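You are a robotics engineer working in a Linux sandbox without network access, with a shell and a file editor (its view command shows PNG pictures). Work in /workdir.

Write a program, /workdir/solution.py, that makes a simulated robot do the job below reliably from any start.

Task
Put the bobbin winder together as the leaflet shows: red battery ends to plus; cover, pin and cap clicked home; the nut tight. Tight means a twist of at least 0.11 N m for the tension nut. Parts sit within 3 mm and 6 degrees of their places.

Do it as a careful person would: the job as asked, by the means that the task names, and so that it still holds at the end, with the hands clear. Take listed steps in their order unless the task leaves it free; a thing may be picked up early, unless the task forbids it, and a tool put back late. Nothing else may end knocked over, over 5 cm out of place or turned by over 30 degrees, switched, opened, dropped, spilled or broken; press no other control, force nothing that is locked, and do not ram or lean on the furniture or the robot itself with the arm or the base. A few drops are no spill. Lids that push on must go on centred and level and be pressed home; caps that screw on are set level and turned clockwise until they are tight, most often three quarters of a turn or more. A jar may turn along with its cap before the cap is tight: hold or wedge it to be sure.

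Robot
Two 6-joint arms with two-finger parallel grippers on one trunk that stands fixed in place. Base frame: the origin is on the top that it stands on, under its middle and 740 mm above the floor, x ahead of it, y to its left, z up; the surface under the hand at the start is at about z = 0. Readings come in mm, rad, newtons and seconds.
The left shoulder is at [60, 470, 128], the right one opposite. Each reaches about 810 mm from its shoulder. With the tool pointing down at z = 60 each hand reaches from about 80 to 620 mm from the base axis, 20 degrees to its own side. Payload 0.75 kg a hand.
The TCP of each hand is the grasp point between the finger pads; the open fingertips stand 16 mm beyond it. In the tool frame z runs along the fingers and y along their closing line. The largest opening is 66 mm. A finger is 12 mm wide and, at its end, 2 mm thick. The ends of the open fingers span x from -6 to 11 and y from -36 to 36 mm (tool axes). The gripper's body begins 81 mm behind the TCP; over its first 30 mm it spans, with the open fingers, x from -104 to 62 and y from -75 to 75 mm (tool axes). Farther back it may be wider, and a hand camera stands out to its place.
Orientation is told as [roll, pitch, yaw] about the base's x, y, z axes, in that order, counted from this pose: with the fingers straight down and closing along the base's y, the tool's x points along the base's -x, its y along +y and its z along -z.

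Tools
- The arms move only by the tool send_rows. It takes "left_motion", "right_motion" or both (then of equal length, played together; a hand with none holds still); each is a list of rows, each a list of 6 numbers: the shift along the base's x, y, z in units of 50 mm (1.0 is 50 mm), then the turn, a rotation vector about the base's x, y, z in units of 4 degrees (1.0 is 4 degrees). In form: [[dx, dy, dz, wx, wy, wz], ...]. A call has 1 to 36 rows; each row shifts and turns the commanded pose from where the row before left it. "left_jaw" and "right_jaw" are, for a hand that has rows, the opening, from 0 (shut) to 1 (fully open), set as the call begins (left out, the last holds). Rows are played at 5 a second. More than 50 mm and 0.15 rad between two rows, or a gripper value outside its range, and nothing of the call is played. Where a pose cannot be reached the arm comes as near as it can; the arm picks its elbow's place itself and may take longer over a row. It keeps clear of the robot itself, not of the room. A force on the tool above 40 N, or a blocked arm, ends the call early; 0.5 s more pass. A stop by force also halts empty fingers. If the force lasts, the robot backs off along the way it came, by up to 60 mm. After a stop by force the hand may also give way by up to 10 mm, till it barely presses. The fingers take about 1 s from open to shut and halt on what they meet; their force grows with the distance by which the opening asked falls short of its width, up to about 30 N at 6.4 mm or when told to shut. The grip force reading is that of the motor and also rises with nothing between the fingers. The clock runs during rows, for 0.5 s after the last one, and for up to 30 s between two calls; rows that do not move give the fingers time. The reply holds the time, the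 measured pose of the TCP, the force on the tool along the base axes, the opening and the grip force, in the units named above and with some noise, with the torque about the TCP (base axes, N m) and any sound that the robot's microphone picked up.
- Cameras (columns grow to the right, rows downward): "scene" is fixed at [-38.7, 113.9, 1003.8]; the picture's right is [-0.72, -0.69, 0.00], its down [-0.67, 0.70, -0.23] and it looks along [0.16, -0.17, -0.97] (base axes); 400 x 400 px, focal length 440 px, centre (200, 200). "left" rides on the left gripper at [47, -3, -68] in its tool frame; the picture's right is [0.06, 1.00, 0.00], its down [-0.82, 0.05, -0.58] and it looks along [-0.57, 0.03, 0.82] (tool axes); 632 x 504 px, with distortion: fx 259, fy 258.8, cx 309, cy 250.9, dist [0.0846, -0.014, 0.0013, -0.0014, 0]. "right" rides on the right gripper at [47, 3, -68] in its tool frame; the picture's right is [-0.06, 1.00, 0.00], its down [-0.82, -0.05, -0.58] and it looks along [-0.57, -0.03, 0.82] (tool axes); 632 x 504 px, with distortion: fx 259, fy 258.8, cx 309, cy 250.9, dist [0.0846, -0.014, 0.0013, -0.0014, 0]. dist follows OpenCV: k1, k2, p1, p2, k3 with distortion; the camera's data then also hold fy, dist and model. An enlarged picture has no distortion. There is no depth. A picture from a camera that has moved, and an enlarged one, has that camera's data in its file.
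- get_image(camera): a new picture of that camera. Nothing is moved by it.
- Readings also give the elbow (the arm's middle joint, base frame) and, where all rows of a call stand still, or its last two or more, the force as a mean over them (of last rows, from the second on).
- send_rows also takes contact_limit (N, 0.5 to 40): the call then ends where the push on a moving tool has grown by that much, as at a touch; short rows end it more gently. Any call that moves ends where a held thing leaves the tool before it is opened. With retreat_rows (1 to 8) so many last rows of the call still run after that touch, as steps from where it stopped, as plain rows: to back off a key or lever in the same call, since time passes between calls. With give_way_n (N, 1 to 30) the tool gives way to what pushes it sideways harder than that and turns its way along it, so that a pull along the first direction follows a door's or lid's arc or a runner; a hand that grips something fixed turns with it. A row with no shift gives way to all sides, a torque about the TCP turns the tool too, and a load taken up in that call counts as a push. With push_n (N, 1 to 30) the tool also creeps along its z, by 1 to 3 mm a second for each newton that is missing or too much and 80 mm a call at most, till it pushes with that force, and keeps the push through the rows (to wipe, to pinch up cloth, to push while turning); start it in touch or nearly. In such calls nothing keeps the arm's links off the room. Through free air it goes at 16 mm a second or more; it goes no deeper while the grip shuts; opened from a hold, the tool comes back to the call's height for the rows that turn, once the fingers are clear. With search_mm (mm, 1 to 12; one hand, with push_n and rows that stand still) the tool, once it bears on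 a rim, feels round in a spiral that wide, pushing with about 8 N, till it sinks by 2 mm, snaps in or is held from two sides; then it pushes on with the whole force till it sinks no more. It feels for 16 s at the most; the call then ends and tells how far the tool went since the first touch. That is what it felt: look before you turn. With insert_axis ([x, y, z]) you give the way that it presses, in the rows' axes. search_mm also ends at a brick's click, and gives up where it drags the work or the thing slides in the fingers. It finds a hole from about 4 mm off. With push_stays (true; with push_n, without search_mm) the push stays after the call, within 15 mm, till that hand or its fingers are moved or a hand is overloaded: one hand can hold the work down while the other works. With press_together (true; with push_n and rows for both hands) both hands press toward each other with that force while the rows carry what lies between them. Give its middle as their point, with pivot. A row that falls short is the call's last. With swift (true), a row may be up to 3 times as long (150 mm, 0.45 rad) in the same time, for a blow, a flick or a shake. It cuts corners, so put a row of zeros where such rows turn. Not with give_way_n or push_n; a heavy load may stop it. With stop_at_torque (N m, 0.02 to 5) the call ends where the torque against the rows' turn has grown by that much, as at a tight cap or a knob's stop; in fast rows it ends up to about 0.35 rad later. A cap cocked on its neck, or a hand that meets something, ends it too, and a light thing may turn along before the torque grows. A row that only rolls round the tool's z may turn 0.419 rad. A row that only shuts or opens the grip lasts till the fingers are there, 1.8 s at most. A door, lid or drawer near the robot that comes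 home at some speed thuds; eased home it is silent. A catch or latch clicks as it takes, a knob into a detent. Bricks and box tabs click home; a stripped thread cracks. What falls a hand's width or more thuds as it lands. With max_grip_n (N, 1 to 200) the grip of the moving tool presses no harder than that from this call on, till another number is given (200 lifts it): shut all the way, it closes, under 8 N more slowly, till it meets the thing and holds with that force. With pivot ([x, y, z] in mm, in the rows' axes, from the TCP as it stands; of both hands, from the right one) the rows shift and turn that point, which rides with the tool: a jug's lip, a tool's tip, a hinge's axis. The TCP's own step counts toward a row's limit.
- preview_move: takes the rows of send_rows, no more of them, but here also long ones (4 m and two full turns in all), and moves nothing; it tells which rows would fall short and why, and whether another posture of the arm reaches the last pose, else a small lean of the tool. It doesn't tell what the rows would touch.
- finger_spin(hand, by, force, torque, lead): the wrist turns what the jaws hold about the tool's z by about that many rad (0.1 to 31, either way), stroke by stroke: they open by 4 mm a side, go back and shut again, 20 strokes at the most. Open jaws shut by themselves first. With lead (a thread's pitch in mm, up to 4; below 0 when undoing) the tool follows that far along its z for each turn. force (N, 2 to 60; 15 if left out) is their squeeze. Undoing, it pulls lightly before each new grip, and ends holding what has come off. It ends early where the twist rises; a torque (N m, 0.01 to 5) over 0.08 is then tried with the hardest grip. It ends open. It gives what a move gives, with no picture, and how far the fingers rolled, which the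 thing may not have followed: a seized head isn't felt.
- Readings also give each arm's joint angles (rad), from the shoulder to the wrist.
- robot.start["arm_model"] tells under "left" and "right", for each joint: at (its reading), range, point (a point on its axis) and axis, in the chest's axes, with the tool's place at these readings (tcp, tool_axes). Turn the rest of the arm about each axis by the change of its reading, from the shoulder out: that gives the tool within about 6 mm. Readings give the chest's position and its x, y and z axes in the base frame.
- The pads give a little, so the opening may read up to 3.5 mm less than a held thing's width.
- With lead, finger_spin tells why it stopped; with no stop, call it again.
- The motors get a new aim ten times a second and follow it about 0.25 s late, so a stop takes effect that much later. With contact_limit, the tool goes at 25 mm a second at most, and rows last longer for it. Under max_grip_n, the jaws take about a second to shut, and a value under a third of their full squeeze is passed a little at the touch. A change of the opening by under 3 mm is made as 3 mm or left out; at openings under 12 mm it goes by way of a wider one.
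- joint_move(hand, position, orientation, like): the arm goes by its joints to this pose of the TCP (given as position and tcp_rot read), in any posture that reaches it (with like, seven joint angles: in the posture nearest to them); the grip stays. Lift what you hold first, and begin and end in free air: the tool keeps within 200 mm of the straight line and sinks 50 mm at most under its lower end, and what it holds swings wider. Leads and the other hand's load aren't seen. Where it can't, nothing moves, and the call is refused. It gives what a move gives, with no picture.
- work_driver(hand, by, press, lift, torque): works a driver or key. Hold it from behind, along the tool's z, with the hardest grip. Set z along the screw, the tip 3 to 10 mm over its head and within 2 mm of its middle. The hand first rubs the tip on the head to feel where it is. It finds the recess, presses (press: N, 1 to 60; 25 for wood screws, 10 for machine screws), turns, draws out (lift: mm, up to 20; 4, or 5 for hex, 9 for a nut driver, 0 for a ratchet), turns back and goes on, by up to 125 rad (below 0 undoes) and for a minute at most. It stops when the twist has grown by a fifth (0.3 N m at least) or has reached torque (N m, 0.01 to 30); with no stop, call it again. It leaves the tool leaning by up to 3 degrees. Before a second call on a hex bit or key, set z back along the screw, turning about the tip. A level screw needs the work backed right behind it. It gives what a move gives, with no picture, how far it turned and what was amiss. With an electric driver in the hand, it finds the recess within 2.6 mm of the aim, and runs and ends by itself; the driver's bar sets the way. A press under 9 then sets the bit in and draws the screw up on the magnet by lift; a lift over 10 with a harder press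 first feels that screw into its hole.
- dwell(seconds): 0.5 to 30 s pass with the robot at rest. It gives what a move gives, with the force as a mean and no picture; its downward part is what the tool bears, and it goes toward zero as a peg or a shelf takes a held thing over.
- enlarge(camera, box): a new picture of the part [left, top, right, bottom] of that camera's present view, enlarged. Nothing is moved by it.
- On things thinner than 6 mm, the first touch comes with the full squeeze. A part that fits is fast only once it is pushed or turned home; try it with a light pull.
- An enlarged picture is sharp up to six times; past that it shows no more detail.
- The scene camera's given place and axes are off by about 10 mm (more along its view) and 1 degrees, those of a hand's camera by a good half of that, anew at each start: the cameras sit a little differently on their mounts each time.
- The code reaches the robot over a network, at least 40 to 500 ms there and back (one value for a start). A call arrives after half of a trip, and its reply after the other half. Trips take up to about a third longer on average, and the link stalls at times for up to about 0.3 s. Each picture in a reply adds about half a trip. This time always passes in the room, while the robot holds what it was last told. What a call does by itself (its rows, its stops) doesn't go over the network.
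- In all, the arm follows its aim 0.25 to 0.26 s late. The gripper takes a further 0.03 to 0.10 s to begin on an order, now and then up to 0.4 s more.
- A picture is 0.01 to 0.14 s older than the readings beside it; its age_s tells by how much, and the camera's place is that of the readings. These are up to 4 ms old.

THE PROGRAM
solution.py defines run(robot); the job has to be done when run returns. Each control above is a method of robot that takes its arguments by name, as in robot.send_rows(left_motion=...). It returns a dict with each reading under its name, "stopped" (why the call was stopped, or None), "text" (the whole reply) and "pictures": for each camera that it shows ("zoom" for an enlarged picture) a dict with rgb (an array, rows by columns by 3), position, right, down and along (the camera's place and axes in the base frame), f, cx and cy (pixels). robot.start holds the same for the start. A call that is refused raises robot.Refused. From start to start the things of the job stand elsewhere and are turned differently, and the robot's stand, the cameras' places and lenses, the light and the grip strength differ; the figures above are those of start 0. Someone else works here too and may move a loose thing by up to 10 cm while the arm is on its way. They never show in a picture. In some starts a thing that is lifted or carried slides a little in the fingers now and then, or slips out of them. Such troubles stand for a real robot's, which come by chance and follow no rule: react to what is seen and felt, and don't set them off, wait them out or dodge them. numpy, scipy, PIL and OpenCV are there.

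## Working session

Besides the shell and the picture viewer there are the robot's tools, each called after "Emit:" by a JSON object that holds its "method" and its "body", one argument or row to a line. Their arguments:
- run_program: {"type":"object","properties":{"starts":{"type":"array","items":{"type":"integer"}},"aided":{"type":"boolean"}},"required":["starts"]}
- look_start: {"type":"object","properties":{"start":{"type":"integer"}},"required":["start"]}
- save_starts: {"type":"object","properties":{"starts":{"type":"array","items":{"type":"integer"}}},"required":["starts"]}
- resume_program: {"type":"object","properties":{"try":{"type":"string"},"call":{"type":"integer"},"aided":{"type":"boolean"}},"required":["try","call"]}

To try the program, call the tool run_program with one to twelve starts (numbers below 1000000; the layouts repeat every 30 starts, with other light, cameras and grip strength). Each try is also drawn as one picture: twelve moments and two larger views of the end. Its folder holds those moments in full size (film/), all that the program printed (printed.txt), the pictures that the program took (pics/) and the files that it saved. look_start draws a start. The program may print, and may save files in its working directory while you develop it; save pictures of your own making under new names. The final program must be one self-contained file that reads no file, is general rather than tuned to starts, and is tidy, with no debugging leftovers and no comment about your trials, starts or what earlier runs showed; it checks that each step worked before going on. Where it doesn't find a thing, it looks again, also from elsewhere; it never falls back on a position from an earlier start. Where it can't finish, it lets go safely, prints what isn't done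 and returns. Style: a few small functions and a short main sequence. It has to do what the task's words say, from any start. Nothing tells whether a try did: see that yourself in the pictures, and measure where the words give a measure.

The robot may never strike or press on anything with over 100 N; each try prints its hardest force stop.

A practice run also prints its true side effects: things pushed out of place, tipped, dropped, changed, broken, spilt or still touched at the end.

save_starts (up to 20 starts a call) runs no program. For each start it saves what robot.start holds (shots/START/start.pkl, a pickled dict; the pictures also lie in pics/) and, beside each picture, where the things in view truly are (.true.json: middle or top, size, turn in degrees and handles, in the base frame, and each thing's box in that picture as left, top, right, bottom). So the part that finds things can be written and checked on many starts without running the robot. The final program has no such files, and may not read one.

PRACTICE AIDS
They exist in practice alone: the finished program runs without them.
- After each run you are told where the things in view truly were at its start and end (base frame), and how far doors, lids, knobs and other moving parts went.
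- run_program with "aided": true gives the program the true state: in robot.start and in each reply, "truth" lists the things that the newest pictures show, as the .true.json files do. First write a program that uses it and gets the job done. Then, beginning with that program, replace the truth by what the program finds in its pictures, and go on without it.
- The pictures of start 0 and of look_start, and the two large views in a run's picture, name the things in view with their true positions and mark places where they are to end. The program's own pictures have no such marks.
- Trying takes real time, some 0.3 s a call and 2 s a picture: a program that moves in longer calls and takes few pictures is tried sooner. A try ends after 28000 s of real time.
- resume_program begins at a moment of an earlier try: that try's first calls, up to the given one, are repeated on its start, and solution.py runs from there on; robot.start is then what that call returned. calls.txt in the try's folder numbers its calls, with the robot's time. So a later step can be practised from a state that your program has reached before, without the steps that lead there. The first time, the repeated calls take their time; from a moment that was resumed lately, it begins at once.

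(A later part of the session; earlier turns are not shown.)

```bash
cd /workdir && sed -n 1,60p runs/040_start117/log.txt | cut -c1-190; echo ....; grep -n "search_large" runs/040_start105/log.txt | tail -4; cat runs/040_start117/printed.txt
```

```text
  [001] calibrate_camera r  q=0.99 s=1.0 at (-0.9,4.7,-3.8) tilt 0.3 d=(0.1,-0.3,0.2,0,-0.3,0)
  [002] calibrate_camera l  q=0.99 s=1.0 at (1.2,0.4,-1.2) tilt 0.3 d=(0.2,0.4,0.8,0.3,-0.1,-0.3)
search_large scene [('body', [137.0, 182.0, 0.0]), ('tray', [175.0, -148.0, 0.0]), ('leaflet', [440.0, -26.0, 0.0])] t=11 cpu=9 call=11
  [003] sight l body q=0.87 s=0.8 at (162.5,192.7,-0.2) tilt 2.5 d=(0,0,0,0.1,0,0)
  [004] sight l body q=0.90 s=0.8 at (141.8,180.8,0.3) tilt 0.8 d=(0,0,0,0,0,0)
  [005] sight l body q=0.83 s=0.8 at (149.6,184.4,0.3) tilt 0.5 d=(0,0,0,0,0,0)
  [006] sight l body q=0.95 s=0.7 at (150.5,185.4,-0.1) tilt 0.4 d=(0,0,0,0,0,0)
  [007] sight l body q=0.90 s=0.8 at (150.6,186.3,-0.1) tilt 0.1 d=(0,0,0,0,0,0)
  [008] sight l tray q=0.75 s=0.5 at (186.4,-144.1,-1.7) tilt 0.3 d=(0.1,0,0,0,0,0)
  [009] sight r tray q=0.83 s=0.5 at (198.7,-160.2,-1.7) tilt 4.4 d=(0,0,0,0,0,0)
  [010] sight r tray q=0.86 s=0.5 at (186.4,-140.5,-0.1) tilt 0.4 d=(0,0,0,0,0,0)
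  [011] sight r tray q=0.82 s=0.6 at (198.3,-140.5,0.3) tilt 0.2 d=(0,0,0,0,0,0)
  [012] sight r tray q=0.84 s=0.6 at (196.9,-139.6,-0.1) tilt 0.0 d=(0,0,0,0,0,0)
  [013] sight r tray q=0.81 s=0.4 at (196.9,-140.1,-0.2) tilt 0.2 d=(-0.2,0,0,0,-0.2,0)
  [014] sight r tray q=0.87 s=0.5 at (197.4,-140.1,-0.3) tilt 0.0 d=(-0.1,0,0,0,0,0)
calibrate_arms (np.True_, np.float64(2.7)) t=103 cpu=17 call=51
  [015] calibrate_scene s  q=0.80 s=1.0 at (174.5,-148.3,1.9) tilt 1.5 d=(0.7,0.1,1.9,-1.5,-0.4,0.4)
search_large scene [('body', [154.0, 190.0, 0.0]), ('leaflet', [462.0, -13.0, 0.0])] t=103 cpu=23 call=53
survey  t=103 cpu=23 call=53
  [016] measure s first battery q=0.95 s=1.0 at (162.5,-49.7,8) tilt 0.0 d=(-0.2,0.1,0,0,0,-0.1)
  [017] measure s second battery q=0.95 s=1.0 at (107.3,-50.3,8) tilt 0.0 d=(-0.2,-0.2,0,0,0,-0.1)
  [018] measure s cover q=0.57 s=1.0 at (133.5,-190.6,8) tilt 0.0 d=(0.4,-0.4,0,0,0,-0.1)
  [019] measure s pin q=0.85 s=0.8 at (289.5,-239.4,8) tilt 0.0 d=(0.8,0,0,0,0,0)
  [020] measure s rest q=0.95 s=1.0 at (288.8,-103.7,15) tilt 0.0 d=(0.1,0.7,0,0,0,0)
  [021] measure s cap q=0.08 s=1.0 at (286.2,-38.9,14.2) tilt 8.2 d=(0.3,-1.1,-0.8,8.2,0.3,0)
  [022] measure s first disc q=0.74 s=1.0 at (222.6,-39.1,16) tilt 0.0 d=(-0.2,0.3,0,0,0,0)
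  [023] measure s second disc q=0.71 s=1.0 at (223.1,-89.3,16) tilt 0.0 d=(0,0.2,0,0,0,0)
  [024] measure s spring q=0.13 s=1.0 at (219,-135.8,8) tilt 0.0 d=(-3.6,-4.4,0,0,0,0)
  [025] measure s nut q=0.84 s=1.0 at (224.2,-189.1,8) tilt 3.5 d=(-0.2,0.3,0,0.1,3.5,0)
  [026] measure s bobbin q=0.92 s=1.0 at (224.7,-239.9,14) tilt 0.0 d=(0.6,0.2,0,0,0,0)
  [027] measure s cap q=0.99 s=1.0 at (292.6,142,8.7) tilt 2.4 d=(0,-0.1,-0.3,0.4,-0.9,0)
  [028] measure s spring q=0.89 s=1.0 at (187.2,-131,8) tilt 0.0 d=(-0.2,0,0,0,0,0)
  [029] measure s spool q=0.71 s=1.0 at (305.3,-364.1,0) tilt 0.0 d=(0.8,-0.3,0,0,0,0)
search_small scene [('first battery', [163.0, -50.0, 8.0]), ('second battery', [107.0, -50.0, 8.0]), ('cover', [134.0, -191.0, 8.0]), ('pin', [289.0, -239.0, 8.0]), ('rest', [289.0, -104.0, 
-- advance first battery call 87 t=103
  [030] measure_body l  q=0.81 s=0.3 at (155.8,189.8,0.4) tilt 0.1 d=(-0.1,1.6,0.4,0.1,0.1,0)
    lower l (0.3,0.3,37.6|2) (0.8,-0.9,6.3|3) (0.3,-0.6,0.4|2)
drag_body left  t=164 cpu=43 call=100
search_large scene [('body', [187.0, 203.0, 0.0])] t=168 cpu=47 call=103
-- advance first battery call 103 t=168
take relay right first battery 2.1 lean 5 t=168 cpu=51
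  [031] measure r first battery q=0.72 s=1.0 at (165.1,-50.7,8.1) tilt 0.0 d=(1,2.5,0.1,0,0,-0.1)
    lower r (0.0,-0.3,14.2|2) (0.8,-0.1,2.4|2) (1.0,0.1,0.6|2)
    width 49.5 14 24.1
-- advance first battery call 112 t=192
    width 49.5 14 23.9
  [032] measure_held r first battery q=0.92 s=1.0 at (254.9,47.6,39.5) tilt 0.4 d=(0.1,-1.4,3,0,-0.7,0.2)
    lower r (-0.3,-0.6,11.5|2) (-0.0,-0.1,4.8|5) (0.1,0.2,4.7|9)
set_down right  t=209 cpu=53 call=121
-- advance first battery call 121 t=209
take fit left first battery 3.1 lean 0 t=209 cpu=54
  [033] measure l first battery q=0.89 s=1.0 at (255.4,47,0.1) tilt 0.0 d=(0.4,-1.7,0.1,0,0,0.1)
    lower l (-0.1,0.1,14.7|1) (0.1,0.2,1.9|2) (-0.2,0.7,0.5|3)
    width 13.1 14 23.8
-- advance first battery call 133 t=233
    width 13.1 14 23.9
  [034] measure_held l first battery q=0.88 s=0.7 at (216.2,180.7,89.6) tilt 5.7 d=(-1.5,0,2,0,1.9,0.1)
  [035] measure_body l  q=0.79 s=0.2 at (188.3,202.7,0.7) tilt 0.3 d=(0.1,1,0.7,0.3,0,0.1)
    lower l (-0.7,1.0,15.8|2) (0.4,-0.5,12.0|2) (0.6,-0.8,10.7|2) (0.1,0.1,9.4|2) (0.3,-0.6,7.8|2) (0.7,-0.7,6.1|3) (0.5,-1.0,3.6|3) (0.2,-0.3,1.6|5) (0.6,-0.9,0.5|8) (0.9,-1.2,0.2|15)
  [036] measure l first battery q=0.90 s=0.9 at (216.6,177.4,36.8) tilt 4.7 d=(0.7,0.6,0,0,0,0)
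....
24:search_large right [('body', [141.0, 206.0, 0.0])] t=190 cpu=46 call=80
59:search_large right [('body', None)] t=381 cpu=140 call=180
60:search_large right [('body', None)] t=389 cpu=144 call=183
61:search_large right [('body', [178.0, 205.0, 0.0])] t=397 cpu=147 call=186
430s c241 the cover has moved
```

```bash
cd /workdir && cat src/60_look.py src/70_plan.py
```

```text
# ---------------------------------------------------------------- measuring what is about where it should be

def snap(bench, camera, thing, around=None):
    """A picture for measuring thing, which knows what may hide it."""
    view = camera.picture(around)
    view.screens += [(FRAME, np.eye(4))] + [(other.model, other.pose) for other in bench.standing(thing)]
    view.screens += [shape for arm in bench.arms if arm is not camera for shape in arm.shapes()]
    view.screens += [(arm.held.model, arm.pose @ arm.grip) for arm in bench.arms if arm.held not in (None, thing)]
    return view


def surroundings(thing, pose, margin):
    return np.vstack([apply(pose, thing.corners) + margin * way for way in np.r_[np.eye(3)[:2], -np.eye(3)[:2]]])


def looseness(thing):
    """How far a lying part may be from a guess; the cap and the nut may lean on a rim or a peg."""
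    rise, tilt = {"cap": (4, 0.25), "nut": (0.3, 0.1)}.get(thing.name, (0.15, 0.001))
    return 3, 3, rise, tilt, tilt, 0.001 if thing.symmetry == "round" else 0.1


def locate(view, thing, guesses, doubt, reaches, pull):
    """The best fit of a part; the long cover also fits when slid along itself, so its ends are sought as well."""
    pose, quality = best_fit(view, thing.model, guesses, doubt, reaches, pull)
    if thing.symmetry == "half" and thing.seat is None:
        slid = candidates(view, thing.model, [pose], np.outer(span(80, 1), pose[:3, 0]), 3)
        return best_fit(view, thing.model, [pose, *slid], doubt, reaches, 0.001)
    return pose, quality


def measure(bench, camera, thing, reach=18, enough=0.33):
    """Measures a part that should lie within reach of its noted pose; tells if it is there."""
    reach += 14 * (thing.symmetry == "half" and thing.seat is None)
    view = snap(bench, camera, thing, surroundings(thing, thing.pose, reach))
    guesses = [thing.pose, *candidates(view, thing.model, [thing.pose], square(reach, 1), 2)]
    pose, quality = locate(view, thing, guesses, looseness(thing), (8, 5, 3, 2), 0.005)
    if quality > enough:
        thing.pose = pose
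    return quality > enough


def measure_held(bench, arm):
    """Measures how the held part sits between the fingers, where it may have slid down."""
    thing = arm.held
    view = snap(bench, arm, thing, surroundings(thing, arm.pose @ arm.grip, 9))
    slides = [*np.outer(sorted(span(5, 1.25), key=abs), view.eye[:3, 1]), *np.outer((3, 6, 9), (0, 0, -1))]
    doubt = *[0.7 if thing.name == "spring" else 2] * 3, 0.01, 0.01 if thing.corners.max() < 24 else 0.04, 0.005
    guesses = [shift(*slide) @ arm.pose @ arm.grip for slide in slides]
    pose, quality = locate(view, thing, guesses, doubt, (7, 5, 3, 2), 0.007)
    if quality > 0.3:
        arm.grip = inv(arm.pose) @ pose
    return quality > 0.3


def measure_body(bench, arm, point):
    """Measures the body, most closely around that point of it; it must be about where it was noted."""
    body, doubt = bench.body, (4, 4, 1.5, 0.004, 0.004, 0.03)
    views = [snap(bench, arm, body), snap(bench, arm, body, apply(body.pose, point) + grid((-45, 45), (-45, 45), [0]))]
    guesses = candidates(views[0], body.model, [body.pose @ turn(z=a) for a in span(0.06, 0.06)], square(60, 3), 3)
    guess = best_fit(views[0], body.model, [body.pose, *guesses], doubt, (8, 5, 3))[0]
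    pose, quality, _ = fit(views, body.model, guess, doubt, (5, 3, 2, 2))
    if quality < 0.55 or norm(apply(pose - body.pose, point)) > 12:
        raise bench.lose(body, "is not where it was")
    bench.put(body, pose)


def measure_post(bench, arm, spot, height):
    """Notes how far the top of the post at that spot of the body lies from its due place, as a pin may lean."""
    (radius, bevel, play), top = POSTS[spot], bench.body.pose @ shift(*spot, height)
    model = [bore(radius, -bevel, "metal"), bore(radius - bevel, 0, "metal")]
    post = bench.things["pin" if spot == SOCKET else "body"]
    view = snap(bench, arm, post, top[:3, 3] + grid((-20, 20), (-20, 20), [0]))
    guesses = [top @ shift(*bench.leans.get(spot, ())), *candidates(view, model, [top], square(play, 0.4), 10, 1.2)]
    pose, quality = best_fit(view, model, guesses, (1, 1, 0.1, 0.01, 0.01, 0.001), (4, 3, 2), 0.02)
    lean = (inv(top) @ pose)[:2, 3]
    if quality > 0.45 and share_shown(view, model, pose) > 0.6 and norm(lean) < 1.25 * play:
        bench.leans[spot] = lean


# ---------------------------------------------------------------- searching

# Where the left hand searches from, and the right one mirrored: x, y, the yaw, and the lean toward the far side.
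LOOKOUTS = (240, 120, 0.6, 0), (240, 130, -0.4, 0.5), (280, 300, -1.4, 0), (240, 120, 2.6, 0)


def viewpoint(bench, arm, point, yaw, height):
    """A pose near that height, and that yaw from the arm's heading, from which the camera sees point; or None."""
    cloud, heading = bench.cloud(), np.arctan2(*np.subtract(point[1::-1], arm.shoulder[1::-1]))
    for ahead, turned, lean in sorted(itertools.product((0, 40, -40, 80, 130), (0, 0.4, -0.4), (0, 0.25, 0.5)),
                                      key=lambda o: abs(o[0]) / 100 + abs(o[1]) + 2 * o[2]):
        pose = shift(*point[:2]) @ turn(z=heading + yaw + turned) @ turn(y=-lean) @ shift(15 - ahead, 0, height) @ DOWN
        if arm.solve(pose, 1) is not None and bench.clearance(arm, pose, cloud, OPEN) > 25:
            return pose
    return None


def lookouts(bench, wary):
    """The cameras to search with in turn; the fixed one comes first, unless wary or it looks at a low slant."""
    park_both(bench)
    if not wary and bench.scene.plain.eye[2, 2] < -0.77:
        yield bench.scene
    for arm in bench.right, bench.left:
        for lookout in LOOKOUTS:
            x, y, yaw, lean = lookout + min(bench.variety, 3) * bench.random.uniform(-1, 1, 4) * (15, 15, 0.12, 0.03)
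            pose = shift(x, y * arm.side, 310) @ turn(z=yaw * arm.side) @ turn(y=-lean) @ DOWN
            if arm.solve(pose, 1) is not None and bench.clearance(arm, pose, bench.cloud()) > 20:
                travel(bench, arm, pose, None if arm.held else OPEN)
                yield arm
        park(bench, arm)
    yield bench.scene


def search_large(bench, camera, things):
    """Searches a whole picture for the body, the tray or the leaflet; the last two face the robot."""
    view = snap(bench, camera, None)
    for thing in things:
        rough = [box("grey", (0, 0, 6), (280, 260, 12))] if thing is bench.tray else thing.model[:4]
        yaws = range(0, 360, 6) if thing is bench.body else range(-130, -49, 4)
        guesses = candidates(view, rough, [shift(330) @ turn(z=a * DEG) for a in yaws], square(330, 8), 8)
        if guesses := [guess for guess in guesses if view.shows(apply(guess, thing.cloud[::20])).mean() > 0.4]:
            reaches = np.maximum(np.array([15, 9, 5, 2]) * view.scale(guesses[0][:3, 3]), (6, 4, 3, 2))
            pose, quality = best_fit(view, thing.model, guesses, (20, 20, 5, 0.02, 0.02, 0.1), reaches)
            if (quality - 0.3) * share_shown(view, thing.model, pose) > 0.24 - 0.03 * min(bench.variety, 3):
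                bench.put(thing, levelled(pose))


def attitudes(thing):
    """The ways in which a loose part may lie on a level floor."""
    if thing.symmetry != "round":
        return [turn(z=a * DEG) for a in (range(0, 180, 6) if thing.symmetry == "half" else range(0, 360, 12))]
    leaning = [turn(z=a * DEG) @ shift(z=7) @ turn(y=20 * DEG) for a in range(0, 360, 60)]
    return [np.eye(4), *(leaning if thing.name == "cap" else ())]


def plausible(view, thing, pose, cloud):
    """Whether a part may lie at pose: well in view, inside no other thing, and unlike the bare table in looks."""
    def colours(points):
        return view.sample(view.project(apply(pose, points))[None])[0]

    around = apply(inv(pose), cloud[distance(cloud, pose[:3, 3]) < norm(thing.corners, axis=1).max()])
    if any((piece.gap(around) < -2.5).any() for piece in thing.model) or share_shown(view, thing.model, pose) < 0.7:
        return False
    if thing.name == "cover":
        rows = outline(view, thing.model, pose)
        inner, outer = (np.log(colours(rows[:, :3] + k * rows[:, 3:6]) + 12) @ TINTS["teal"] for k in (-6, 6))
        return np.median(inner) > np.percentile(outer, 70) + 0.06
    inner, outer = (colours(thing.cloud * (k, k, 1)).min(1) for k in (1, 1.8))
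    shines = np.percentile(inner, 90) > 1.15 * np.median(outer)
    fallen_on_body = bool(thing.missed) and pose[2, 3] > DECK - 2
    return shines or fallen_on_body or thing.model[0].colour != "metal"


def spot_parts(bench, view, things, middle):
    """The pose, the quality of the fit and the thing for what looks like one of the things in a patch of the table."""
    cloud = bench.cloud()
    for thing in things:
        shifts = square(93, 1.5 if thing.width < 13 else 3)
        shifts[:, 2] = bench.floor(middle + shifts)
        guesses = candidates(view, thing.model, [shift(*middle) @ pose for pose in attitudes(thing)], shifts, 12)
        for guess in itertools.islice((guess for guess in guesses if plausible(view, thing, guess, cloud)), 4):
            closer = candidates(view, thing.model, [guess], square(10, 1), 1)
            pose, quality = best_fit(view, thing.model, [guess, *closer], looseness(thing), (5, 3, 2))
            if plausible(view, thing, pose, cloud):
                yield pose, quality, thing


def search_small(bench, camera, things):
    """Searches the tray's places and then the table, patch by patch, and takes a closer look at the likeliest spots."""
    def confirm(thing, pose, enough=0.47):
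        if thing.pose is None and pose is not None and camera.sees(pose[:3, 3]):
            thing.pose = pose
            if not measure(bench, camera, thing, 5, enough):
                thing.pose = None

    def promise(pose, quality, thing):
        ways = [norm((pose - near)[:2, 3]) for near in [bench.tray.pose, *thing.missed]]
        return quality - max(0, min(ways) - 150) / 1200 - 0.2 * sum(way < 8 for way in ways[1:])

    for thing in things:
        if thing.name in TRAY_PLACES:
            confirm(thing, bench.tray.pose @ shift(*TRAY_PLACES[thing.name]))
        if thing.name == "pin":
            confirm(thing, bench.things["spool"].pose)
    things, found = [thing for thing in things if thing.pose is None], []
    for middle in grid(np.arange(20, 600, 180), np.arange(-420, 320, 180), [0]) if things else ():
        if camera.sees(middle + square(50, 50)):
            view = snap(bench, camera, None, middle + grid((-120, 120), (-120, 120), (0, 20)))
            found += spot_parts(bench, view, things, middle)
    for pose, quality, thing in sorted(found, key=lambda entry: -promise(*entry)):
        enough = np.interp(bench.variety, (0, 3), (0.65, 0.53) if thing.model[0].colour == "metal" else (0.47, 0.4))
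        taken = any(part.pose is not None and norm((part.pose - pose)[:3, 3]) < 16.5 for part in bench.parts)
        if promise(pose, quality, thing) > min(enough, 0.55) - 0.1 and quality > enough - 0.07 and not taken:
            confirm(thing, pose, enough)


def search(bench, things):
    """Looks with one camera after another for those of the things whose place is not known."""
    def lost():
        return [thing for thing in things if thing.pose is None]

    if lost():
        for camera in lookouts(bench, any(len(thing.missed) % 3 == 2 for thing in lost())):
            (search_large if things[0].symmetry is None else search_small)(bench, camera, lost())
            if not lost():
                break
        park_both(bench)


def require(things):
    if lost := [thing.name for thing in things if thing.pose is None]:
        raise Setback("not found: " + ", ".join(lost))


# ---------------------------------------------------------------- calibrating

def calibrate_camera(arm):
    """Finds the camera's true place on the hand from the open fingers."""
    fingers = finger_model(arm.width)
    views = [arm.picture(), arm.picture(apply(arm.pose, grid((-20, 20), (-55, 55), (-5, 20))))]
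    for view in views:
        view.eye, view.screens = arm.told_mount, []
    shifts = grid(span(14, 1), span(12, 1), span(18, 2))
    guess = shift(*shifts[sweep(views[0], fingers, np.eye(4), shifts, 1).argmax()])
    pose, quality, _ = fit(views, fingers, guess, (3, 3, 4, 0.006, 0.006, 0.006))
    arm.mount = inv(pose) @ arm.told_mount
    return quality > 0.5


def calibrate_joints(bench):
    """Fits the arms' joint errors and the places of body and tray to all sightings; returns the misfit."""
    arms, marks = bench.arms, list({sighting[2]: 0 for sighting in bench.sightings})
    doubt = np.tile([0.03, 0.02, 0.02, 0.05, 0.04, 0.05, 0.7, 0.7, 0.7, 0.005, 0.005, 0.005], 2)

    def misses(x):
        for arm, errors in zip(arms, np.split(x[:24] * doubt, 2)):
            arm.errors = errors
        for mark, (a, b, yaw) in zip(marks, x[24:].reshape(-1, 3)):
            mark.pose = shift(a, b) @ turn(z=yaw / 100)
        return np.concatenate([x[:24]] + [weight @ change(np.eye(4), inv(arm.true_pose(q) @ seen) @ mark.pose)
                                          for arm, q, mark, seen, weight in bench.sightings])

    start = np.r_[np.r_[arms[0].errors, arms[1].errors] / doubt,
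                  np.ravel([(*mark.pose[:2, 3], yaw_of(mark.pose) * 100) for mark in marks])]
    return np.abs(misses(least_squares(misses, start, loss="soft_l1", f_scale=2, max_nfev=15).x)).max()


def sight(bench, arm, mark):
    """Looks for the body or the tray about where it should be, and calibrates on it if it shows well."""
    view, doubt = snap(bench, arm, mark), (20, 20, 20, 0.1, 0.1, 0.1)
    known = sum(sighting[0] is arm for sighting in bench.sightings) > 1
    poses = [mark.pose @ turn(z=a * DEG) for a in span(3 if known else 12, 3)]
    guesses = candidates(view, mark.model, poses, square(45 if known else 72, 3), 4)
    guess = best_fit(view, mark.model, guesses, doubt, (12, 8, 5, 3))[0]
    pose, quality, information = fit([view], mark.model, guess, doubt, (4, 2, 2))
    if quality > 0.55:
        spread = inv(information) + np.diag(np.repeat([0.4, 0.002], 3) ** 2)
        seen = arm.mount @ inv(view.eye) @ pose
        bench.sightings.append((arm, view.joints, mark, seen, inv(np.linalg.cholesky(spread))))
        calibrate_joints(bench)
    return quality > 0.55


def study(bench, arm, mark, yaws):
    """Calibrates the arm on views of the body or the tray from several sides; returns how many served."""
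    served = 0
    for yaw, height in zip(yaws, itertools.cycle((150, 190))):
        pose = viewpoint(bench, arm, mark.pose[:3, 3], yaw, height)
        if pose is not None:
            travel(bench, arm, pose)
            served += sight(bench, arm, mark)
    return served


def calibrate_arms(bench):
    """Tells if the arms' sightings agree; they do not where something was moved meanwhile."""
    left, right, body, tray = bench.left, bench.right, bench.body, bench.tray
    bench.sightings, left.errors, right.errors = [], np.zeros(12), np.zeros(12)
    body.pose = tray.pose = None
    search(bench, [body, tray, bench.leaflet])
    if body.pose is None or tray.pose is None:
        return False
    enough = study(bench, left, body, (0, -1.2, 1.2, 2, -2)) > 2 and study(bench, left, tray, (0, 0.8)) > 0
    park(bench, left)
    enough = enough and study(bench, right, tray, (0, -1.2, 1.2, -0.5, 2, -2)) > 2
    park(bench, right)
    return enough and calibrate_joints(bench) < 8


def calibrate_scene(bench):
    """Corrects the fixed camera's pose by the tray, which the hands have measured."""
    tray = bench.tray
    view = snap(bench, bench.scene, tray, surroundings(tray, tray.pose, 50))
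    guesses = candidates(view, tray.model, [tray.pose @ turn(z=a * DEG) for a in span(3, 1.5)], square(60, 2), 3)
    pose, quality = best_fit(view, tray.model, guesses, (20, 20, 15, 0.02, 0.02, 0.05), (8, 5, 3, 2))
    if quality > 0.5:
        bench.scene.plain.eye = tray.pose @ inv(pose) @ view.eye


def survey(bench):
    """Calibrates cameras and arms, and finds everything."""
    for arm in bench.right, bench.left:
        park(bench, arm)
        arm.rest(2, OPEN)
        if not calibrate_camera(arm):
            arm.move(shift(-60, -60 * arm.side) @ arm.pose @ turn(z=0.6))
            calibrate_camera(arm)
    for bench.variety in range(4):
        if calibrate_arms(bench):
            break
    else:
        raise Setback("the arms could not be calibrated")
    calibrate_scene(bench)
    bench.body.pose = bench.leaflet.pose = None
    for bench.variety in range(3):
        search(bench, [bench.body, bench.leaflet])
    require([bench.leaflet])


# ---------------------------------------------------------------- choosing grips

# approach and hold are the tool's poses in the thing's frame before and after the fingers close.
Plan = namedtuple("Plan", "cost arm approach opening hold fitting")


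def likenesses(thing, pose):
    """The poses in which the thing looks the same as at pose."""
    if thing.symmetry == "roll":
        return [pose @ shift(z=7) @ turn(x=a) @ shift(z=-7) for a in span(41 * DEG, 5 * DEG)]
    return [pose @ turn(z=a * DEG) for a in range(0, 360, 15 if thing.symmetry == "round" else 180)]


def holds(thing, deepest, fitting):
    """The ways to grip a thing, as poses of the tool in its frame, each with its drawback; the best come first."""
    screwed = fitting and thing.name in SCREWED
    steepest = 0 if screwed else 48 if fitting else 62
    pitches = [0] + [side * pitch for pitch in (10, 20, 30, 40, 48, 55, 62) if pitch <= steepest for side in (1, -1)]
    offsets = (0, 25, -25, 50, -50) if thing.symmetry == "half" else (0,)
    yaws = (0,) if thing.symmetry != "roll" else (0, 180) if fitting else (0, 180, 90, 270)
    bites = [(0, thing.bite, min(thing.depth, deepest), yaw) for yaw in yaws]
    # As a last resort upright walls are gripped just under their top, which keeps the hand higher.
    bites += [(8, thing.height - 2, 3.5, yaw) for yaw in yaws[2:] or yaws if not fitting and thing.height > 10]
    found = []
    for pitch, along, (drawback, bite, room, yaw) in itertools.product(np.radians(pitches), offsets, bites):
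        # A pitched fingertip dips with one corner; where the floor is near, the thing is gripped closer to that corner.
        inset = min(5, 0.55 * room / max(abs(np.sin(pitch)), 0.01))
        depth = (room - inset * abs(np.sin(pitch))) / np.cos(pitch)
        if pitch == 0 or min(inset, depth) > (1.7 if fitting else 1):
            hold = shift(along, 0, bite) @ turn(z=yaw * DEG) @ turn(y=-pitch) @ DOWN
            hold = hold @ shift(0 if screwed else -PAD_X - np.sign(pitch) * (5 - inset), 0, depth - TIP_Z)
            found.append((drawback + 5 * abs(pitch) + abs(along) / 20 + 5 - inset + 10 * max(0, 1.7 - depth), hold))
    return sorted(found, key=lambda pair: pair[0])


def posture_cost(arm, pose, rise):
    """How awkward the arm's posture is at pose; infinite where it cannot come down to it from rise above."""
    q = arm.solve(pose, 1)
    if q is None or arm.solve(shift(z=rise) @ pose, 1) is None:
        return np.inf
    return 3 * np.arccos(min(1, -pose[2, 2])) + 0.05 * q[5] ** 2 + 2 * max(0, 1.1 - q[2])


def crowding_cost(bench, arm, pose, cloud, opening, rise):
    """How tight the room is for the open hand on its way down to pose; infinite where it would touch something."""
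    tips = apply(pose, fingertips(opening))
    floor = bench.floor(tips)
    # Fingers that come down on both sides of the cover would grip it instead of what lies on it.
    astride = bench.floor(apply(pose, fingertips(opening + 12))).max() <= DECK < bench.floor(tips.mean(0)[None])[0]
    if astride or (tips[:, 2] < floor - (9 if arm.held else 1.1)).any():
        return np.inf
    ground = max(tips[:, 2].min() + 0.2, floor.max() + (2.5 if floor.max() >= DECK else 0.2))
    cloud, gaps = cloud[(cloud[:, 2] > ground) | (distance(cloud[:, :2], tips[0, :2]) > 90)], []
    for height in 0, rise / 2, rise:
        gaps.append(bench.clearance(arm, shift(z=height) @ pose, cloud, opening))
        if gaps[-1] < (0.3 if arm.held else 1.5):
            return np.inf
    return 12 / gaps[0]


def best_pose(bench, arm, poses, cloud, opening, rise):
    """The least cost of working at any of these tool poses, and its index."""
    best = np.inf, 0
    costs = [posture_cost(arm, pose, rise) for pose in poses] + bench.variety * bench.random.random(len(poses))
    for cost, index in sorted(zip(costs, itertools.count())):
        if cost + 0.6 < best[0]:
            best = min(best, (cost + crowding_cost(bench, arm, poses[index], cloud, opening, rise), index))
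    return best


def best_likeness(bench, arm, thing, hold, poses, rise):
    """The least cost of a hold on the thing at any of these poses, and the pose that has it."""
    if not poses:
        return 0, None
    cloud = bench.cloud(thing)
    cloud = cloud[distance(cloud, poses[0][:3, 3]) < 330]
    cost, index = best_pose(bench, arm, [pose @ hold for pose in poses], cloud, thing.width_in(hold) + ROOM, rise)
    return cost, poses[index]


def swivels(thing, hold):
    """How the closing fingers may have to turn the thing into a hold, with the drawback and the opening this needs."""
    yield 0, np.eye(4), thing.width_in(hold) + ROOM
    pivot = shift(apply(hold, (PAD_X, 0, TIP_Z))[0], 0, thing.bite)
    for yaw, roll in itertools.product((0, 15, -15, 30, -30, 42, -42), (0, 8, -8)) if thing.symmetry == "half" else ():
        if yaw or roll:
            swivel = pivot @ turn(z=yaw * DEG) @ turn(x=roll * DEG) @ inv(pivot)
            yield 4 + abs(yaw) / 5 + abs(roll) / 4, swivel, thing.width + ROOM + 2 + 0.6 * abs(yaw)


def plan_grip(bench, arm, thing, places, rise, fitting=False):
    """The best way to take the thing and bring it to one of places."""
    best, cloud = Plan(np.inf, arm, None, None, None, fitting), bench.cloud(thing)
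    cloud, bite = cloud[distance(cloud, thing.pose[:3, 3]) < 330], apply(thing.pose, [(0, 0, thing.bite)])
    looks = likenesses(thing, thing.pose)
    deepest = min(bite[0, 2] - bench.floor(bite)[0], np.inf if fitting else thing.bite + 1)
    for drawback, hold in holds(thing, deepest, fitting):
        for extra, swivel, opening in swivels(thing, hold):
            if drawback + extra < best.cost - 1 and not (fitting and extra):
                poses = [look @ swivel @ hold for look in looks]
                cost, index = best_pose(bench, arm, poses, cloud, opening, thing.height + 15)
                cost += drawback + extra
                if cost < best.cost:
                    cost += best_likeness(bench, arm, thing, hold, places, rise)[0]
                if cost < best.cost:
                    best = Plan(cost, arm, inv(thing.pose) @ poses[index], opening, hold, fitting)
    return best


def free_spots(bench, thing):
    """Level places with room for the thing, each with its drawback; the best come first.

    They lie in the strip between the arms, or on the left arm's side for a thing that is being put aside.
    """
    spots = grid(np.arange(170, 440, 12.0), span(108, 12) + 220 * thing.aside, [0])
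    spots[:, 2] = bench.floor(spots)
    cloud, (length, breadth) = bench.cloud(thing), np.abs(thing.corners[:, :2]).max(0)
    rim, ranked = grid((-length - 4, length + 4), (-breadth - 4, breadth + 4), [0]), []
    for spot in spots[(spots[:, 2] < DECK) | (thing.name == "cover")]:
        around = cloud[(cloud[:, 2] > spot[2] + 2.5) & (distance(cloud, spot) < length + 90)]
        ways = [(spot - arm.shoulder)[:2] * (1, -arm.side) for arm in bench.arms[:2 - thing.aside]]
        awkward = sum(max(0, norm(way) - 520) / 25 + max(0, np.arctan2(way[1], way[0]) / DEG - 70) / 2 for way in ways)
        for yaw in [0] if thing.symmetry == "round" else np.arange(6) * 30 * DEG:
            pose = shift(*spot) @ turn(z=yaw)
            near = apply(inv(pose), around)
            beside = np.hypot(np.maximum(np.abs(near[:, 0]) - length + breadth, 0), near[:, 1]) - breadth
            free = (beside - 0.3 * np.minimum(near[:, 2], 60)).min(initial=20)
            if free > 2 and (bench.floor(apply(pose, rim)) == spot[2]).all():
                ranked.append((20 / free + awkward + 4 * (spot[2] == DECK), pose))
    return sorted(ranked, key=lambda pair: pair[0])


def poses_at(thing, spot):
    return likenesses(thing, spot) + (likenesses(thing, spot @ turn(z=np.pi)) if thing.symmetry == "roll" else [])


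def relay_places(bench, thing):
    """Places from which the left arm can take the thing well, each with its drawback; the best come first."""
    hold = holds(thing, thing.bite, False)[0][1]
    for cost, spot in free_spots(bench, thing)[:150:3]:
        places = poses_at(thing, spot)
        if (cost := cost + 2 * best_likeness(bench, bench.left, thing, hold, places, 30)[0]) < np.inf:
            yield cost, places


def cheapest(options):
    """The best of the first few (cost, option) that can be done at all, or None."""
    feasible = itertools.islice((pair for pair in options if pair[0] < np.inf), 6)
    return min(feasible, key=lambda pair: pair[0], default=(0, None))[1]


def plan_relay(bench, thing):
    """The best way for either arm to take the thing to where the left one can take it well, or None."""
    arms = [arm for arm in bench.arms if plan_grip(bench, arm, thing, None, 0).cost < np.inf]
    plans = ((cost, plan_grip(bench, arm, thing, places, 30))
             for cost, places in relay_places(bench, thing) for arm in arms)
    return cheapest((cost + plan.cost, plan) for cost, plan in plans) if arms else None


def obstacle(bench, thing):
    """A loose part that keeps the thing from being relayed, or None."""
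    poses = {part: part.pose for part in bench.loose()
             if part.pose is not None and part.name not in (thing.name, "pin")}
    try:
        for part in sorted(poses, key=lambda part: distance(apply(part.pose, part.cloud), thing.pose[:3, 3]).min()):
            part.pose = None
            if plan_relay(bench, thing):
                return part
        return None
    finally:
        for part, pose in poses.items():
            part.pose = pose


def seats(bench, part):
    return likenesses(part, bench.body.pose @ shift(*SEATS[part.name][0]))


def plan_fit(bench, part):
    return plan_grip(bench, bench.left, part, seats(bench, part), SEATS[part.name][1] + 15, True)


def within_reach(bench, part):
    """Whether the left arm can work well at the part's seat."""
    places, rise = seats(bench, part), SEATS[part.name][1] + 15
    return any(drawback + best_likeness(bench, bench.left, part, hold, places, rise)[0] < 9
               for drawback, hold in holds(part, part.depth, True))
```

```bash
cd /workdir && cat src/80_handle.py src/90_main.py
```

```text
# ---------------------------------------------------------------- taking and setting down

SAFE_HEIGHT, TIGHT = 205, 0.11
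# How often a part is offered to its seat before it is gripped anew; a disc soon tilts, and the pin is hard to put down.
TRIES = {"first disc": 1, "second disc": 1, "pin": 4}
# Where to try next, along the tool's x and y, when a part lands on the rim of its seat.
PROBES = 1.3 * np.array([(0, 0), (-1, 0), (1, 0), (0, -1), (0, 1), (-2, 0), (2, 0), (-1, -1), (1, 1), (1, -1), (-1, 1)])


def gripped(arm):
    return -4.5 < arm.width - arm.held.width_in(inv(arm.grip)) < 2.5


def let_go(arm, rise):
    thing, arm.held = arm.held, None
    thing.pose = arm.pose @ arm.grip
    opening = max(thing.width_in(inv(arm.grip)), arm.width) + ROOM
    for _ in range(3):
        with suppress(Setback):
            arm.rest(5, opening)
            break
    arm.rise(rise)


def look_again(bench, arm, thing):
    """Makes sure of a part's place just before the grip; a pin that stands in the spool is known by the spool."""
    spool, noted = bench.things["spool"], thing.pose
    nested = thing.name == "pin" and spool.pose is not None and norm((spool.pose - noted)[:2, 3]) < 8
    mark = spool if nested else thing
    if not (measure(bench, arm, mark) or measure(bench, arm, mark, 32, 0.55)):
        raise bench.lose(mark, "is not where it was")
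    thing.pose = shift(*(mark.pose - thing.pose)[:3, 3]) @ thing.pose
    if norm((thing.pose - noted)[:2, 3]) > 10:
        raise Setback(f"the {thing.name} has moved")


def take(bench, thing, plan):
    """Picks the thing up as planned."""
    cost, arm, approach, opening, hold, fitting = plan
    if cost == np.inf:
        raise Setback(f"no grip on the {thing.name}")
    park(bench, bench.left if arm is bench.right else bench.right)
    clear = thing.height - thing.bite + thing.depth + 3
    travel(bench, arm, shift(z=clear + 14) @ thing.pose @ approach, min(OPEN, opening + 16))
    look_again(bench, arm, thing)
    goal = thing.pose @ approach
    arm.move(shift(z=clear + 9) @ goal, opening=opening)
    arm.settle(shift(z=clear + 9) @ goal, (0, 0, TIP_Z), 1.2)
    on_floor = apply(goal, fingertips(0))[:, 2].min() < bench.floor(goal[None, :3, 3])[0] + 1.5
    arm.lower(goal, (0, 0, TIP_Z), (clear + 1, 2, 0, -1.5, -3, -4.5)[:6 if on_floor else 3], clear, 3.5)
    arm.rest(6, 0, max_grip_n=thing.squeeze)
    miss = change(arm.pose, goal)[:3] @ arm.pose[:3, :3]
    arm.held, arm.grip = thing, shift(miss[0], 0, miss[2]) @ inv(hold)
    arm.tries = TRIES.get(thing.name, 2) if fitting else 0
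    if not gripped(arm):
        let_go(arm, clear + 15)
        raise bench.lose(thing, "was not caught")
    arm.rise(70 if thing.name == "pin" else 30)


def carry(bench, arm, places, rise):
    """Brings the held part to rise above the best of places and measures it in the hand; returns that place."""
    cost, place = best_likeness(bench, arm, arm.held, inv(arm.grip), places, rise)
    if cost == np.inf:
        raise Setback(f"the {arm.held.name} cannot be brought there as it is held")
    hovers = [shift(z=rise + extra) @ place @ inv(arm.grip) for extra in (25, 12, 0)]
    travel(bench, arm, next(pose for pose in hovers if arm.solve(pose, 0.5) is not None))
    if not (gripped(arm) and measure_held(bench, arm)) and arm.tries:
        raise Setback(f"the {arm.held.name} sits badly in the hand")
    return place


def insert(bench, arm, place, lead, high, low=-7):
    """Lowers the held part past the rim, lead above place, till it stops less than high above place, or reaches low."""
    def height():
        return (arm.pose @ arm.grip - place)[2, 3]

    at_rim, at_seat = lead + np.array([4, 0.5, -0.8, -2, -3.3, -5]), [10, 7, 4, 1.5, -1, -3, -5, -7]
    stops = np.r_[at_rim, np.arange(lead - 8, 12, -7), at_seat]
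    stops = np.r_[stops[stops > low], low]
    forces = np.where((stops > lead - 9) & (arm.held.name != "pin"), 3.8, 7)
    for probe in 0.7 * PROBES[:, ::-1] if arm.held.name == "cover" else PROBES:
        tip, tool = arm.grip[:3, 3], place @ inv(arm.grip)
        goal = shift(*apply(turn(z=yaw_of(tool)), (*probe, 0))) @ tool
        arm.move(shift(z=lead + 11) @ goal, 4)
        arm.settle(shift(z=lead + 11) @ goal, tip)
        borne = arm.lower(goal, tip, stops, lead + 3, forces)
        if high <= height() < lead - 12:
            # Well past the rim and yet too high: the part may have slid down in the fingers.
            measure_held(bench, arm)
        if height() < high:
            return borne or low > 0 or height() > low + 2.3
        arm.rise(lead + 8 - height())
        arm.anchor()
        if arm.held.symmetry == "roll":
            # A battery that meets a contact with one end turns in the fingers.
            measure_held(bench, arm)
    return False


def set_down(bench, arm):
    """Sets the held part down where the left arm can take it well."""
    thing = arm.held
    places = cheapest((cost + best_likeness(bench, arm, thing, inv(arm.grip), places, 30)[0], places)
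                      for cost, places in relay_places(bench, thing))
    thing.aside = False
    if not places:
        raise Setback(f"no room to set the {thing.name} down")
    place = carry(bench, arm, places, 15)
    arm.move(shift(z=20) @ place @ inv(arm.grip))
    arm.lower(place @ inv(arm.grip), arm.grip[:3, 3], (12, 4, *np.arange(1, -8, -1.5)), 3, 4)
    let_go(arm, thing.height + 20)
    thing.pose = levelled(thing.pose, place[2, 3])


def stand_in_spool(bench, arm):
    """The pin would hardly stand by itself, so it is put down in the spool."""
    pin, spool = arm.held, bench.things["spool"]
    require([spool])
    place = inv(spool.pose) @ carry(bench, arm, likenesses(pin, spool.pose), 72)
    arm.move(shift(z=72) @ spool.pose @ place @ inv(arm.grip))
    if not measure(bench, arm, spool, 10):
        raise bench.lose(spool, "is not where it was")
    if not insert(bench, arm, spool.pose @ place, spool.height, 20, 2):
        raise Setback("the pin does not go into the spool")
    let_go(arm, 40)
    pin.pose = spool.pose


def put_down(bench, arm):
    (stand_in_spool if arm.held.name == "pin" else set_down)(bench, arm)


def take_for_relay(bench, thing):
    """Picks the thing up to bring it nearer, or else a part that is in its way."""
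    spool = bench.things["spool"]
    if thing.name == "pin" and any(plan_grip(bench, arm, thing, None, 0).cost < np.inf for arm in bench.arms):
        require([spool])
        plans = [plan_grip(bench, arm, thing, likenesses(thing, spool.pose), 72) for arm in bench.arms]
        plan = min(plans, key=lambda plan: plan.cost)
        ready = max(plan_fit(bench, spool).cost, plan.cost) < 6 + 2 * bench.variety
        return take(bench, thing, plan) if ready else take_for_relay(bench, spool)
    if plan := plan_relay(bench, thing):
        return take(bench, thing, plan)
    if other := obstacle(bench, thing):
        for other.aside in True, False:
            if plan := plan_relay(bench, other):
                return take(bench, other, plan)
    raise bench.lose(thing, "cannot be gripped where it seems to be")


# ---------------------------------------------------------------- fitting

def tighten(arm):
    """Turns the held nut on in small steps till it is well past tight or the fingers slip; tells if it is tight."""
    torques = []
    while len(torques) < 40 and not (len(torques) > 5 and np.mean(torques[-6:]) > TIGHT + 0.08):
        arm.roll(arm.aim[5] + 0.035)
        torques.append(arm.torque)
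    return np.mean(torques[-6 if len(torques) < 40 else -16:]) > TIGHT + 0.03


def screw(arm):
    """Runs the held nut down stroke by stroke and tightens it."""
    def regrip(angle):
        arm.send([arm.aim] * 4, arm.held.width + 7)
        arm.roll(angle)
        arm.send([arm.aim] * 5, 0, max_grip_n=200)

    for _ in range(14):
        if not arm.roll(2.9, stop_at_torque=0.08):
            arm.rest()
            regrip(min(arm.aim[5], 1))
            if tighten(arm):
                return
        regrip(-2.9)
    raise Setback("the nut does not get tight")


def press_on_top(arm, part, place):
    """Presses the part with the shut fingertips, as near to its middle as the arm reaches."""
    tips = PAD_X, 0, TIP_Z
    along = apply(inv(place) @ arm.pose, tips)[0]
    spots = apply(place, [(share * along, 0, part.height) for share in (0, 0.5, 1)])
    goals = [shift(*spot - apply(arm.pose, tips)) @ arm.pose for spot in spots]
    goal = next((goal for goal in goals if arm.solve(goal, 0.5) is not None), goals[-1])
    arm.move(shift(z=14) @ goal, opening=0)
    arm.settle(shift(z=14) @ goal, tips)
    arm.lower(goal, tips, (9, 6, 3, 0, -3), 8)
    arm.press(goal, tips, 30)
    arm.rise(25)


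def click_home(arm, place):
    """Presses the held part till it clicks; where the fingers slide on it, their tips press on its top."""
    part = arm.held
    arm.rest(5, 0, max_grip_n=200)
    arm.press(place @ inv(arm.grip), arm.grip[:3, 3], 26)
    if not arm.heard and part.name != "cap":
        let_go(arm, part.height - part.bite + part.depth + 20)
        press_on_top(arm, part, place)
    if not arm.heard:
        raise Setback(f"the {part.name} did not click")


def take_aim(bench, arm, seat):
    """Measures where the held part has to go; over a post the hand first steps aside to let the camera see its top."""
    (point, lead, _), body = SEATS[arm.held.name], bench.body
    hover, threaded = shift(z=lead + 16) @ body.pose @ seat @ inv(arm.grip), point[2] > DECK
    aside = shift(*apply(turn(z=yaw_of(hover)), (-8 - arm.held.corners[:, 0].max(), 0, 0))) @ hover
    roomy = threaded and arm.solve(aside, 0.5) is not None and bench.clearance(arm, aside, bench.cloud()) > 5
    arm.move(aside if roomy else hover)
    measure_body(bench, arm, point)
    if threaded:
        measure_post(bench, arm, point[:2], point[2] + lead)
    return body.pose @ shift(*bench.leans.get(point[:2], ())) @ seat


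def check_seat(bench, arm, part):
    """Looks whether the part is in its seat; the body may have slid while the part was fastened."""
    if part.name in SCREWED or not measure(bench, arm, part, 4, 0.2):
        measure_body(bench, arm, part.seat[:3, 3])
        if not measure(bench, arm, part, 4, 0.2):
            part.seat = None
            raise bench.lose(part, "is not in its seat")


def fit_part(bench, arm):
    """Brings the held part to its seat, lowers it there and fastens it."""
    part = arm.held
    _, lead, high = SEATS[part.name]
    try:
        seat = inv(bench.body.pose) @ carry(bench, arm, seats(bench, part), lead + 15)
    finally:
        arm.tries -= 1
    place, arm.heard = take_aim(bench, arm, seat), ""
    # The fingertips reach below the second disc, and must stop short of the first.
    low = max(1, 1.5 - apply(inv(arm.grip), (0, 0, TIP_Z))[2]) if part.name == "second disc" else -7
    if not insert(bench, arm, place, lead, high, low):
        raise Setback(f"the {part.name} does not go into its seat")
    try:
        if part.name in CLICKED:
            click_home(arm, place)
        if part.name in SCREWED:
            screw(arm)
        part.seat = seat
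    finally:
        if arm.held:
            let_go(arm, lead + 25)
    part.pose = place
    check_seat(bench, arm, part)


def look_in_seat(bench, arm, part):
    """Looks whether a part that has left the fingers fell into its seat, where it may still need fastening."""
    point, _, high = SEATS[part.name]
    measure_body(bench, arm, point)
    place = bench.body.pose @ shift(*point)
    view = snap(bench, arm, part, surroundings(part, place, 9))
    guesses = [shift(z=height) @ place for height in (0, -4, 4, 8)]
    pose, quality = best_fit(view, part.model, guesses, (0.7, 0.7, 3, 0.01, 0.01, 0.01), (5, 3, 2))
    if quality > 0.45 and -3.2 < (pose - place)[2, 3] < high + 2:
        part.pose, part.seat = pose, None if part.name in CLICKED + SCREWED else shift(*point)


def check_grip(bench, arm):
    """Opens a hand that has lost its part, as it may have shut on a post instead."""
    part = arm.held
    with suppress(Setback):
        arm.rest(4)
    if arm.width < part.width_in(inv(arm.grip)) - 4.5:
        point, lead, _ = SEATS[part.name]
        let_go(arm, max(0, point[2] + lead + 25 - (arm.pose @ arm.grip)[2, 3]))
        over_seat = bench.body.pose is not None and norm((part.pose - bench.body.pose @ shift(*point))[:2, 3]) < 40
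        print(f"Trying again: {bench.lose(part, 'has slipped out')}.")
        if over_seat:
            look_in_seat(bench, arm, part)


def drag_body(bench, arm):
    """Pulls the body by its stud toward the middle of the arm's reach."""
    body, fitted = bench.body, [part for part in bench.parts if part.seat is not None]
    cloud = bench.cloud(body, *fitted)
    home = np.arctan2(*np.subtract((220, 300), apply(body.pose, (*STUD, 0))[1::-1]))
    ways = [turn(z=home + a)[:3, 0] for a in (0, 0.4, -0.4, 0.8, -0.8)]
    way = max(ways, key=lambda way: min(20, body.model[0].gap(apply(inv(shift(*40 * way) @ body.pose), cloud)).min()))
    stack = [part.seat[2, 3] + part.height for part in fitted if SEATS[part.name][0][:2] == STUD]
    bite = (*STUD, max(stack, default=46) + 4)
    grips = [turn(z=home) @ turn(y=lean * DEG) @ turn(z=side * np.pi / 2) @ DOWN @ shift(-PAD_X, 0, -TIP_Z)
             for lean in (0, 8, 16, 24, -12) for side in (-1, 1)]
    poses = [shift(*apply(body.pose, bite)) @ grip for grip in grips]
    cost, best = best_pose(bench, arm, poses, bench.cloud(body), 30, 60)
    if cost == np.inf:
        raise Setback("the body is out of reach")
    travel(bench, arm, shift(*apply(body.pose, (*STUD, 105))) @ grips[best], 30)
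    measure_body(bench, arm, (*STUD, DECK))
    goal = shift(*apply(body.pose, bite)) @ grips[best]
    arm.move(shift(z=95 - bite[2]) @ goal)
    arm.lower(goal, (0, 0, TIP_Z), (87 - bite[2], 5, 0), 86 - bite[2])
    arm.rest(5, 0, max_grip_n=200)
    try:
        bench.variety += 1
        bench.put(body, None)
        arm.move(shift(*45 * way) @ arm.pose, 2.5)
    finally:
        arm.rest(2)
        arm.rest(5, 30)
        arm.rise(SAFE_HEIGHT - arm.pose[2, 3])


# ---------------------------------------------------------------- the job

def back_off(bench):
    """Lifts the hands clear."""
    for arm in bench.arms:
        if arm.held:
            check_grip(bench, arm)
        if arm.pose[2, 3] < SAFE_HEIGHT - 15:
            arm.rise(SAFE_HEIGHT - arm.pose[2, 3])


def take_stock(bench):
    """Searches for what is lost; where a part keeps being missed, the body's place is in doubt too."""
    back_off(bench)
    if any(part.pose is None and len(part.missed) > 1 for part in bench.loose()):
        bench.put(bench.body, None)
    search(bench, [bench.body])
    require([bench.body])
    search(bench, bench.loose())
    bench.shaken, bench.leans = False, {}


def advance(bench, part):
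    """Takes the next step toward fitting the part."""
    holder, nut = next((arm for arm in bench.arms if arm.held), None), bench.things["nut"]
    if not holder and part.pose is None:
        # It may have been mistaken for another part, so all are looked for anew.
        for other in bench.loose():
            other.pose = None
        require([part])
    if holder and holder.tries:
        fit_part(bench, holder)
    elif holder:
        put_down(bench, holder)
    elif nut.seat is None and not (within_reach(bench, part) and within_reach(bench, nut)):
        drag_body(bench, bench.left)
    elif (plan := plan_fit(bench, part)).cost < 8 + 3 * bench.variety:
        take(bench, part, plan)
    else:
        bench.variety += 0.5
        take_for_relay(bench, part)


def install(bench, part):
    """Works on the part till it is fitted, trying things a little differently after each setback."""
    bench.variety = 0
    bench.shaken |= part.pose is None
    while part.seat is None:
        if bench.variety > 10:
            raise Setback(f"the {part.name} could not be fitted")
        try:
            if bench.shaken or bench.body.pose is None:
                take_stock(bench)
            else:
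                advance(bench, part)
        except Setback as setback:
            print(f"Trying again: {setback}.")
            bench.variety, bench.shaken = bench.variety + 1, True


def clear_hands(bench):
    """Parks the arms; what is still held is put down, if need be on the table under the parked hand."""
    with suppress(Setback):
        back_off(bench)
    for arm in bench.arms:
        with suppress(Setback):
            if arm.held:
                put_down(bench, arm)
        with suppress(Setback):
            park(bench, arm)
            if arm.held:
                height = apply(arm.pose @ arm.grip, arm.held.corners)[:, 2].min()
                arm.lower(shift(z=-height) @ arm.pose, arm.grip[:3, 3], (12, 4, 1, -2, -5), 3, 4)
                let_go(arm, 120)


def run(robot):
    bench = Bench(robot)
    try:
        survey(bench)
        for part in bench.parts:
            install(bench, part)
        print("The bobbin winder is put together.")
    except Setback as setback:
        print(f"Stopped: {setback}. Not fitted:", ", ".join(part.name for part in bench.parts if part.seat is None))
    finally:
        clear_hands(bench)
```

```bash
cd /workdir && for f in runs/0[234]*_start*/log.txt; do n=$(grep -c "^drag_body" $f); if [ "$n" -gt 0 ]; then echo "$f $n"; fi; done; cat /tmp/tq.py; ls runs/040_start117 | head -20
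```

```text
runs/027_start3/log.txt 1
runs/027_start7/log.txt 1
runs/028_start33/log.txt 1
runs/028_start37/log.txt 1
runs/029_start44/log.txt 2
runs/029_start45/log.txt 1
runs/030_start57/log.txt 1
runs/031_start74/log.txt 1
runs/032_start63/log.txt 1
runs/032_start67/log.txt 1
runs/032_start75/log.txt 1
runs/033_start103/log.txt 1
runs/033_start87/log.txt 1
runs/036_start104/log.txt 1
runs/036_start93/log.txt 1
runs/036_start97/log.txt 1
runs/040_start105/log.txt 1
runs/040_start117/log.txt 1
import glob,re,numpy as np
for f in sorted(glob.glob('runs/03[1-3]_start*/log.txt')):
    R=[(float(a),float(z),float(t),float(w),ok=='True') for a,z,t,w,ok in re.findall(r'roll (-?[\d.]+) z=([\d.]+) tq=(-?[\d.]+) w=([\d.]+) (\w+)',open(f).read())]
    if not R: continue
    k=max(i for i,r in enumerate(R) if not r[4])
    fw=[r[2] for r in R[:k] if r[3]<29 and r[0]>2.7]; bk=[r[2] for r in R[:k] if r[3]>29 and r[0]<-2.7]; T=R[k+2:]
    print(f[5:-8].replace('_start','/'),'n',len(fw),'free %.2f %.2f'%(np.mean(fw),np.mean(bk)),'steps',len(T),'turn %.2f'%(T[-1][0]-T[0][0]),'last3 %.2f'%np.mean([r[2] for r in T[-3:]]),'net %.2f'%(np.mean([r[2] for r in T[-3:]])-np.mean(fw)))
calls.txt
f001.jpg
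f001.pkl
f002.jpg
f002.pkl
f003.jpg
f003.pkl
f004.jpg
f004.pkl
f005.jpg
f005.pkl
f006.jpg
f006.pkl
f007.jpg
f007.pkl
f008.jpg
f008.pkl
f009.jpg
f009.pkl
f010.jpg
```

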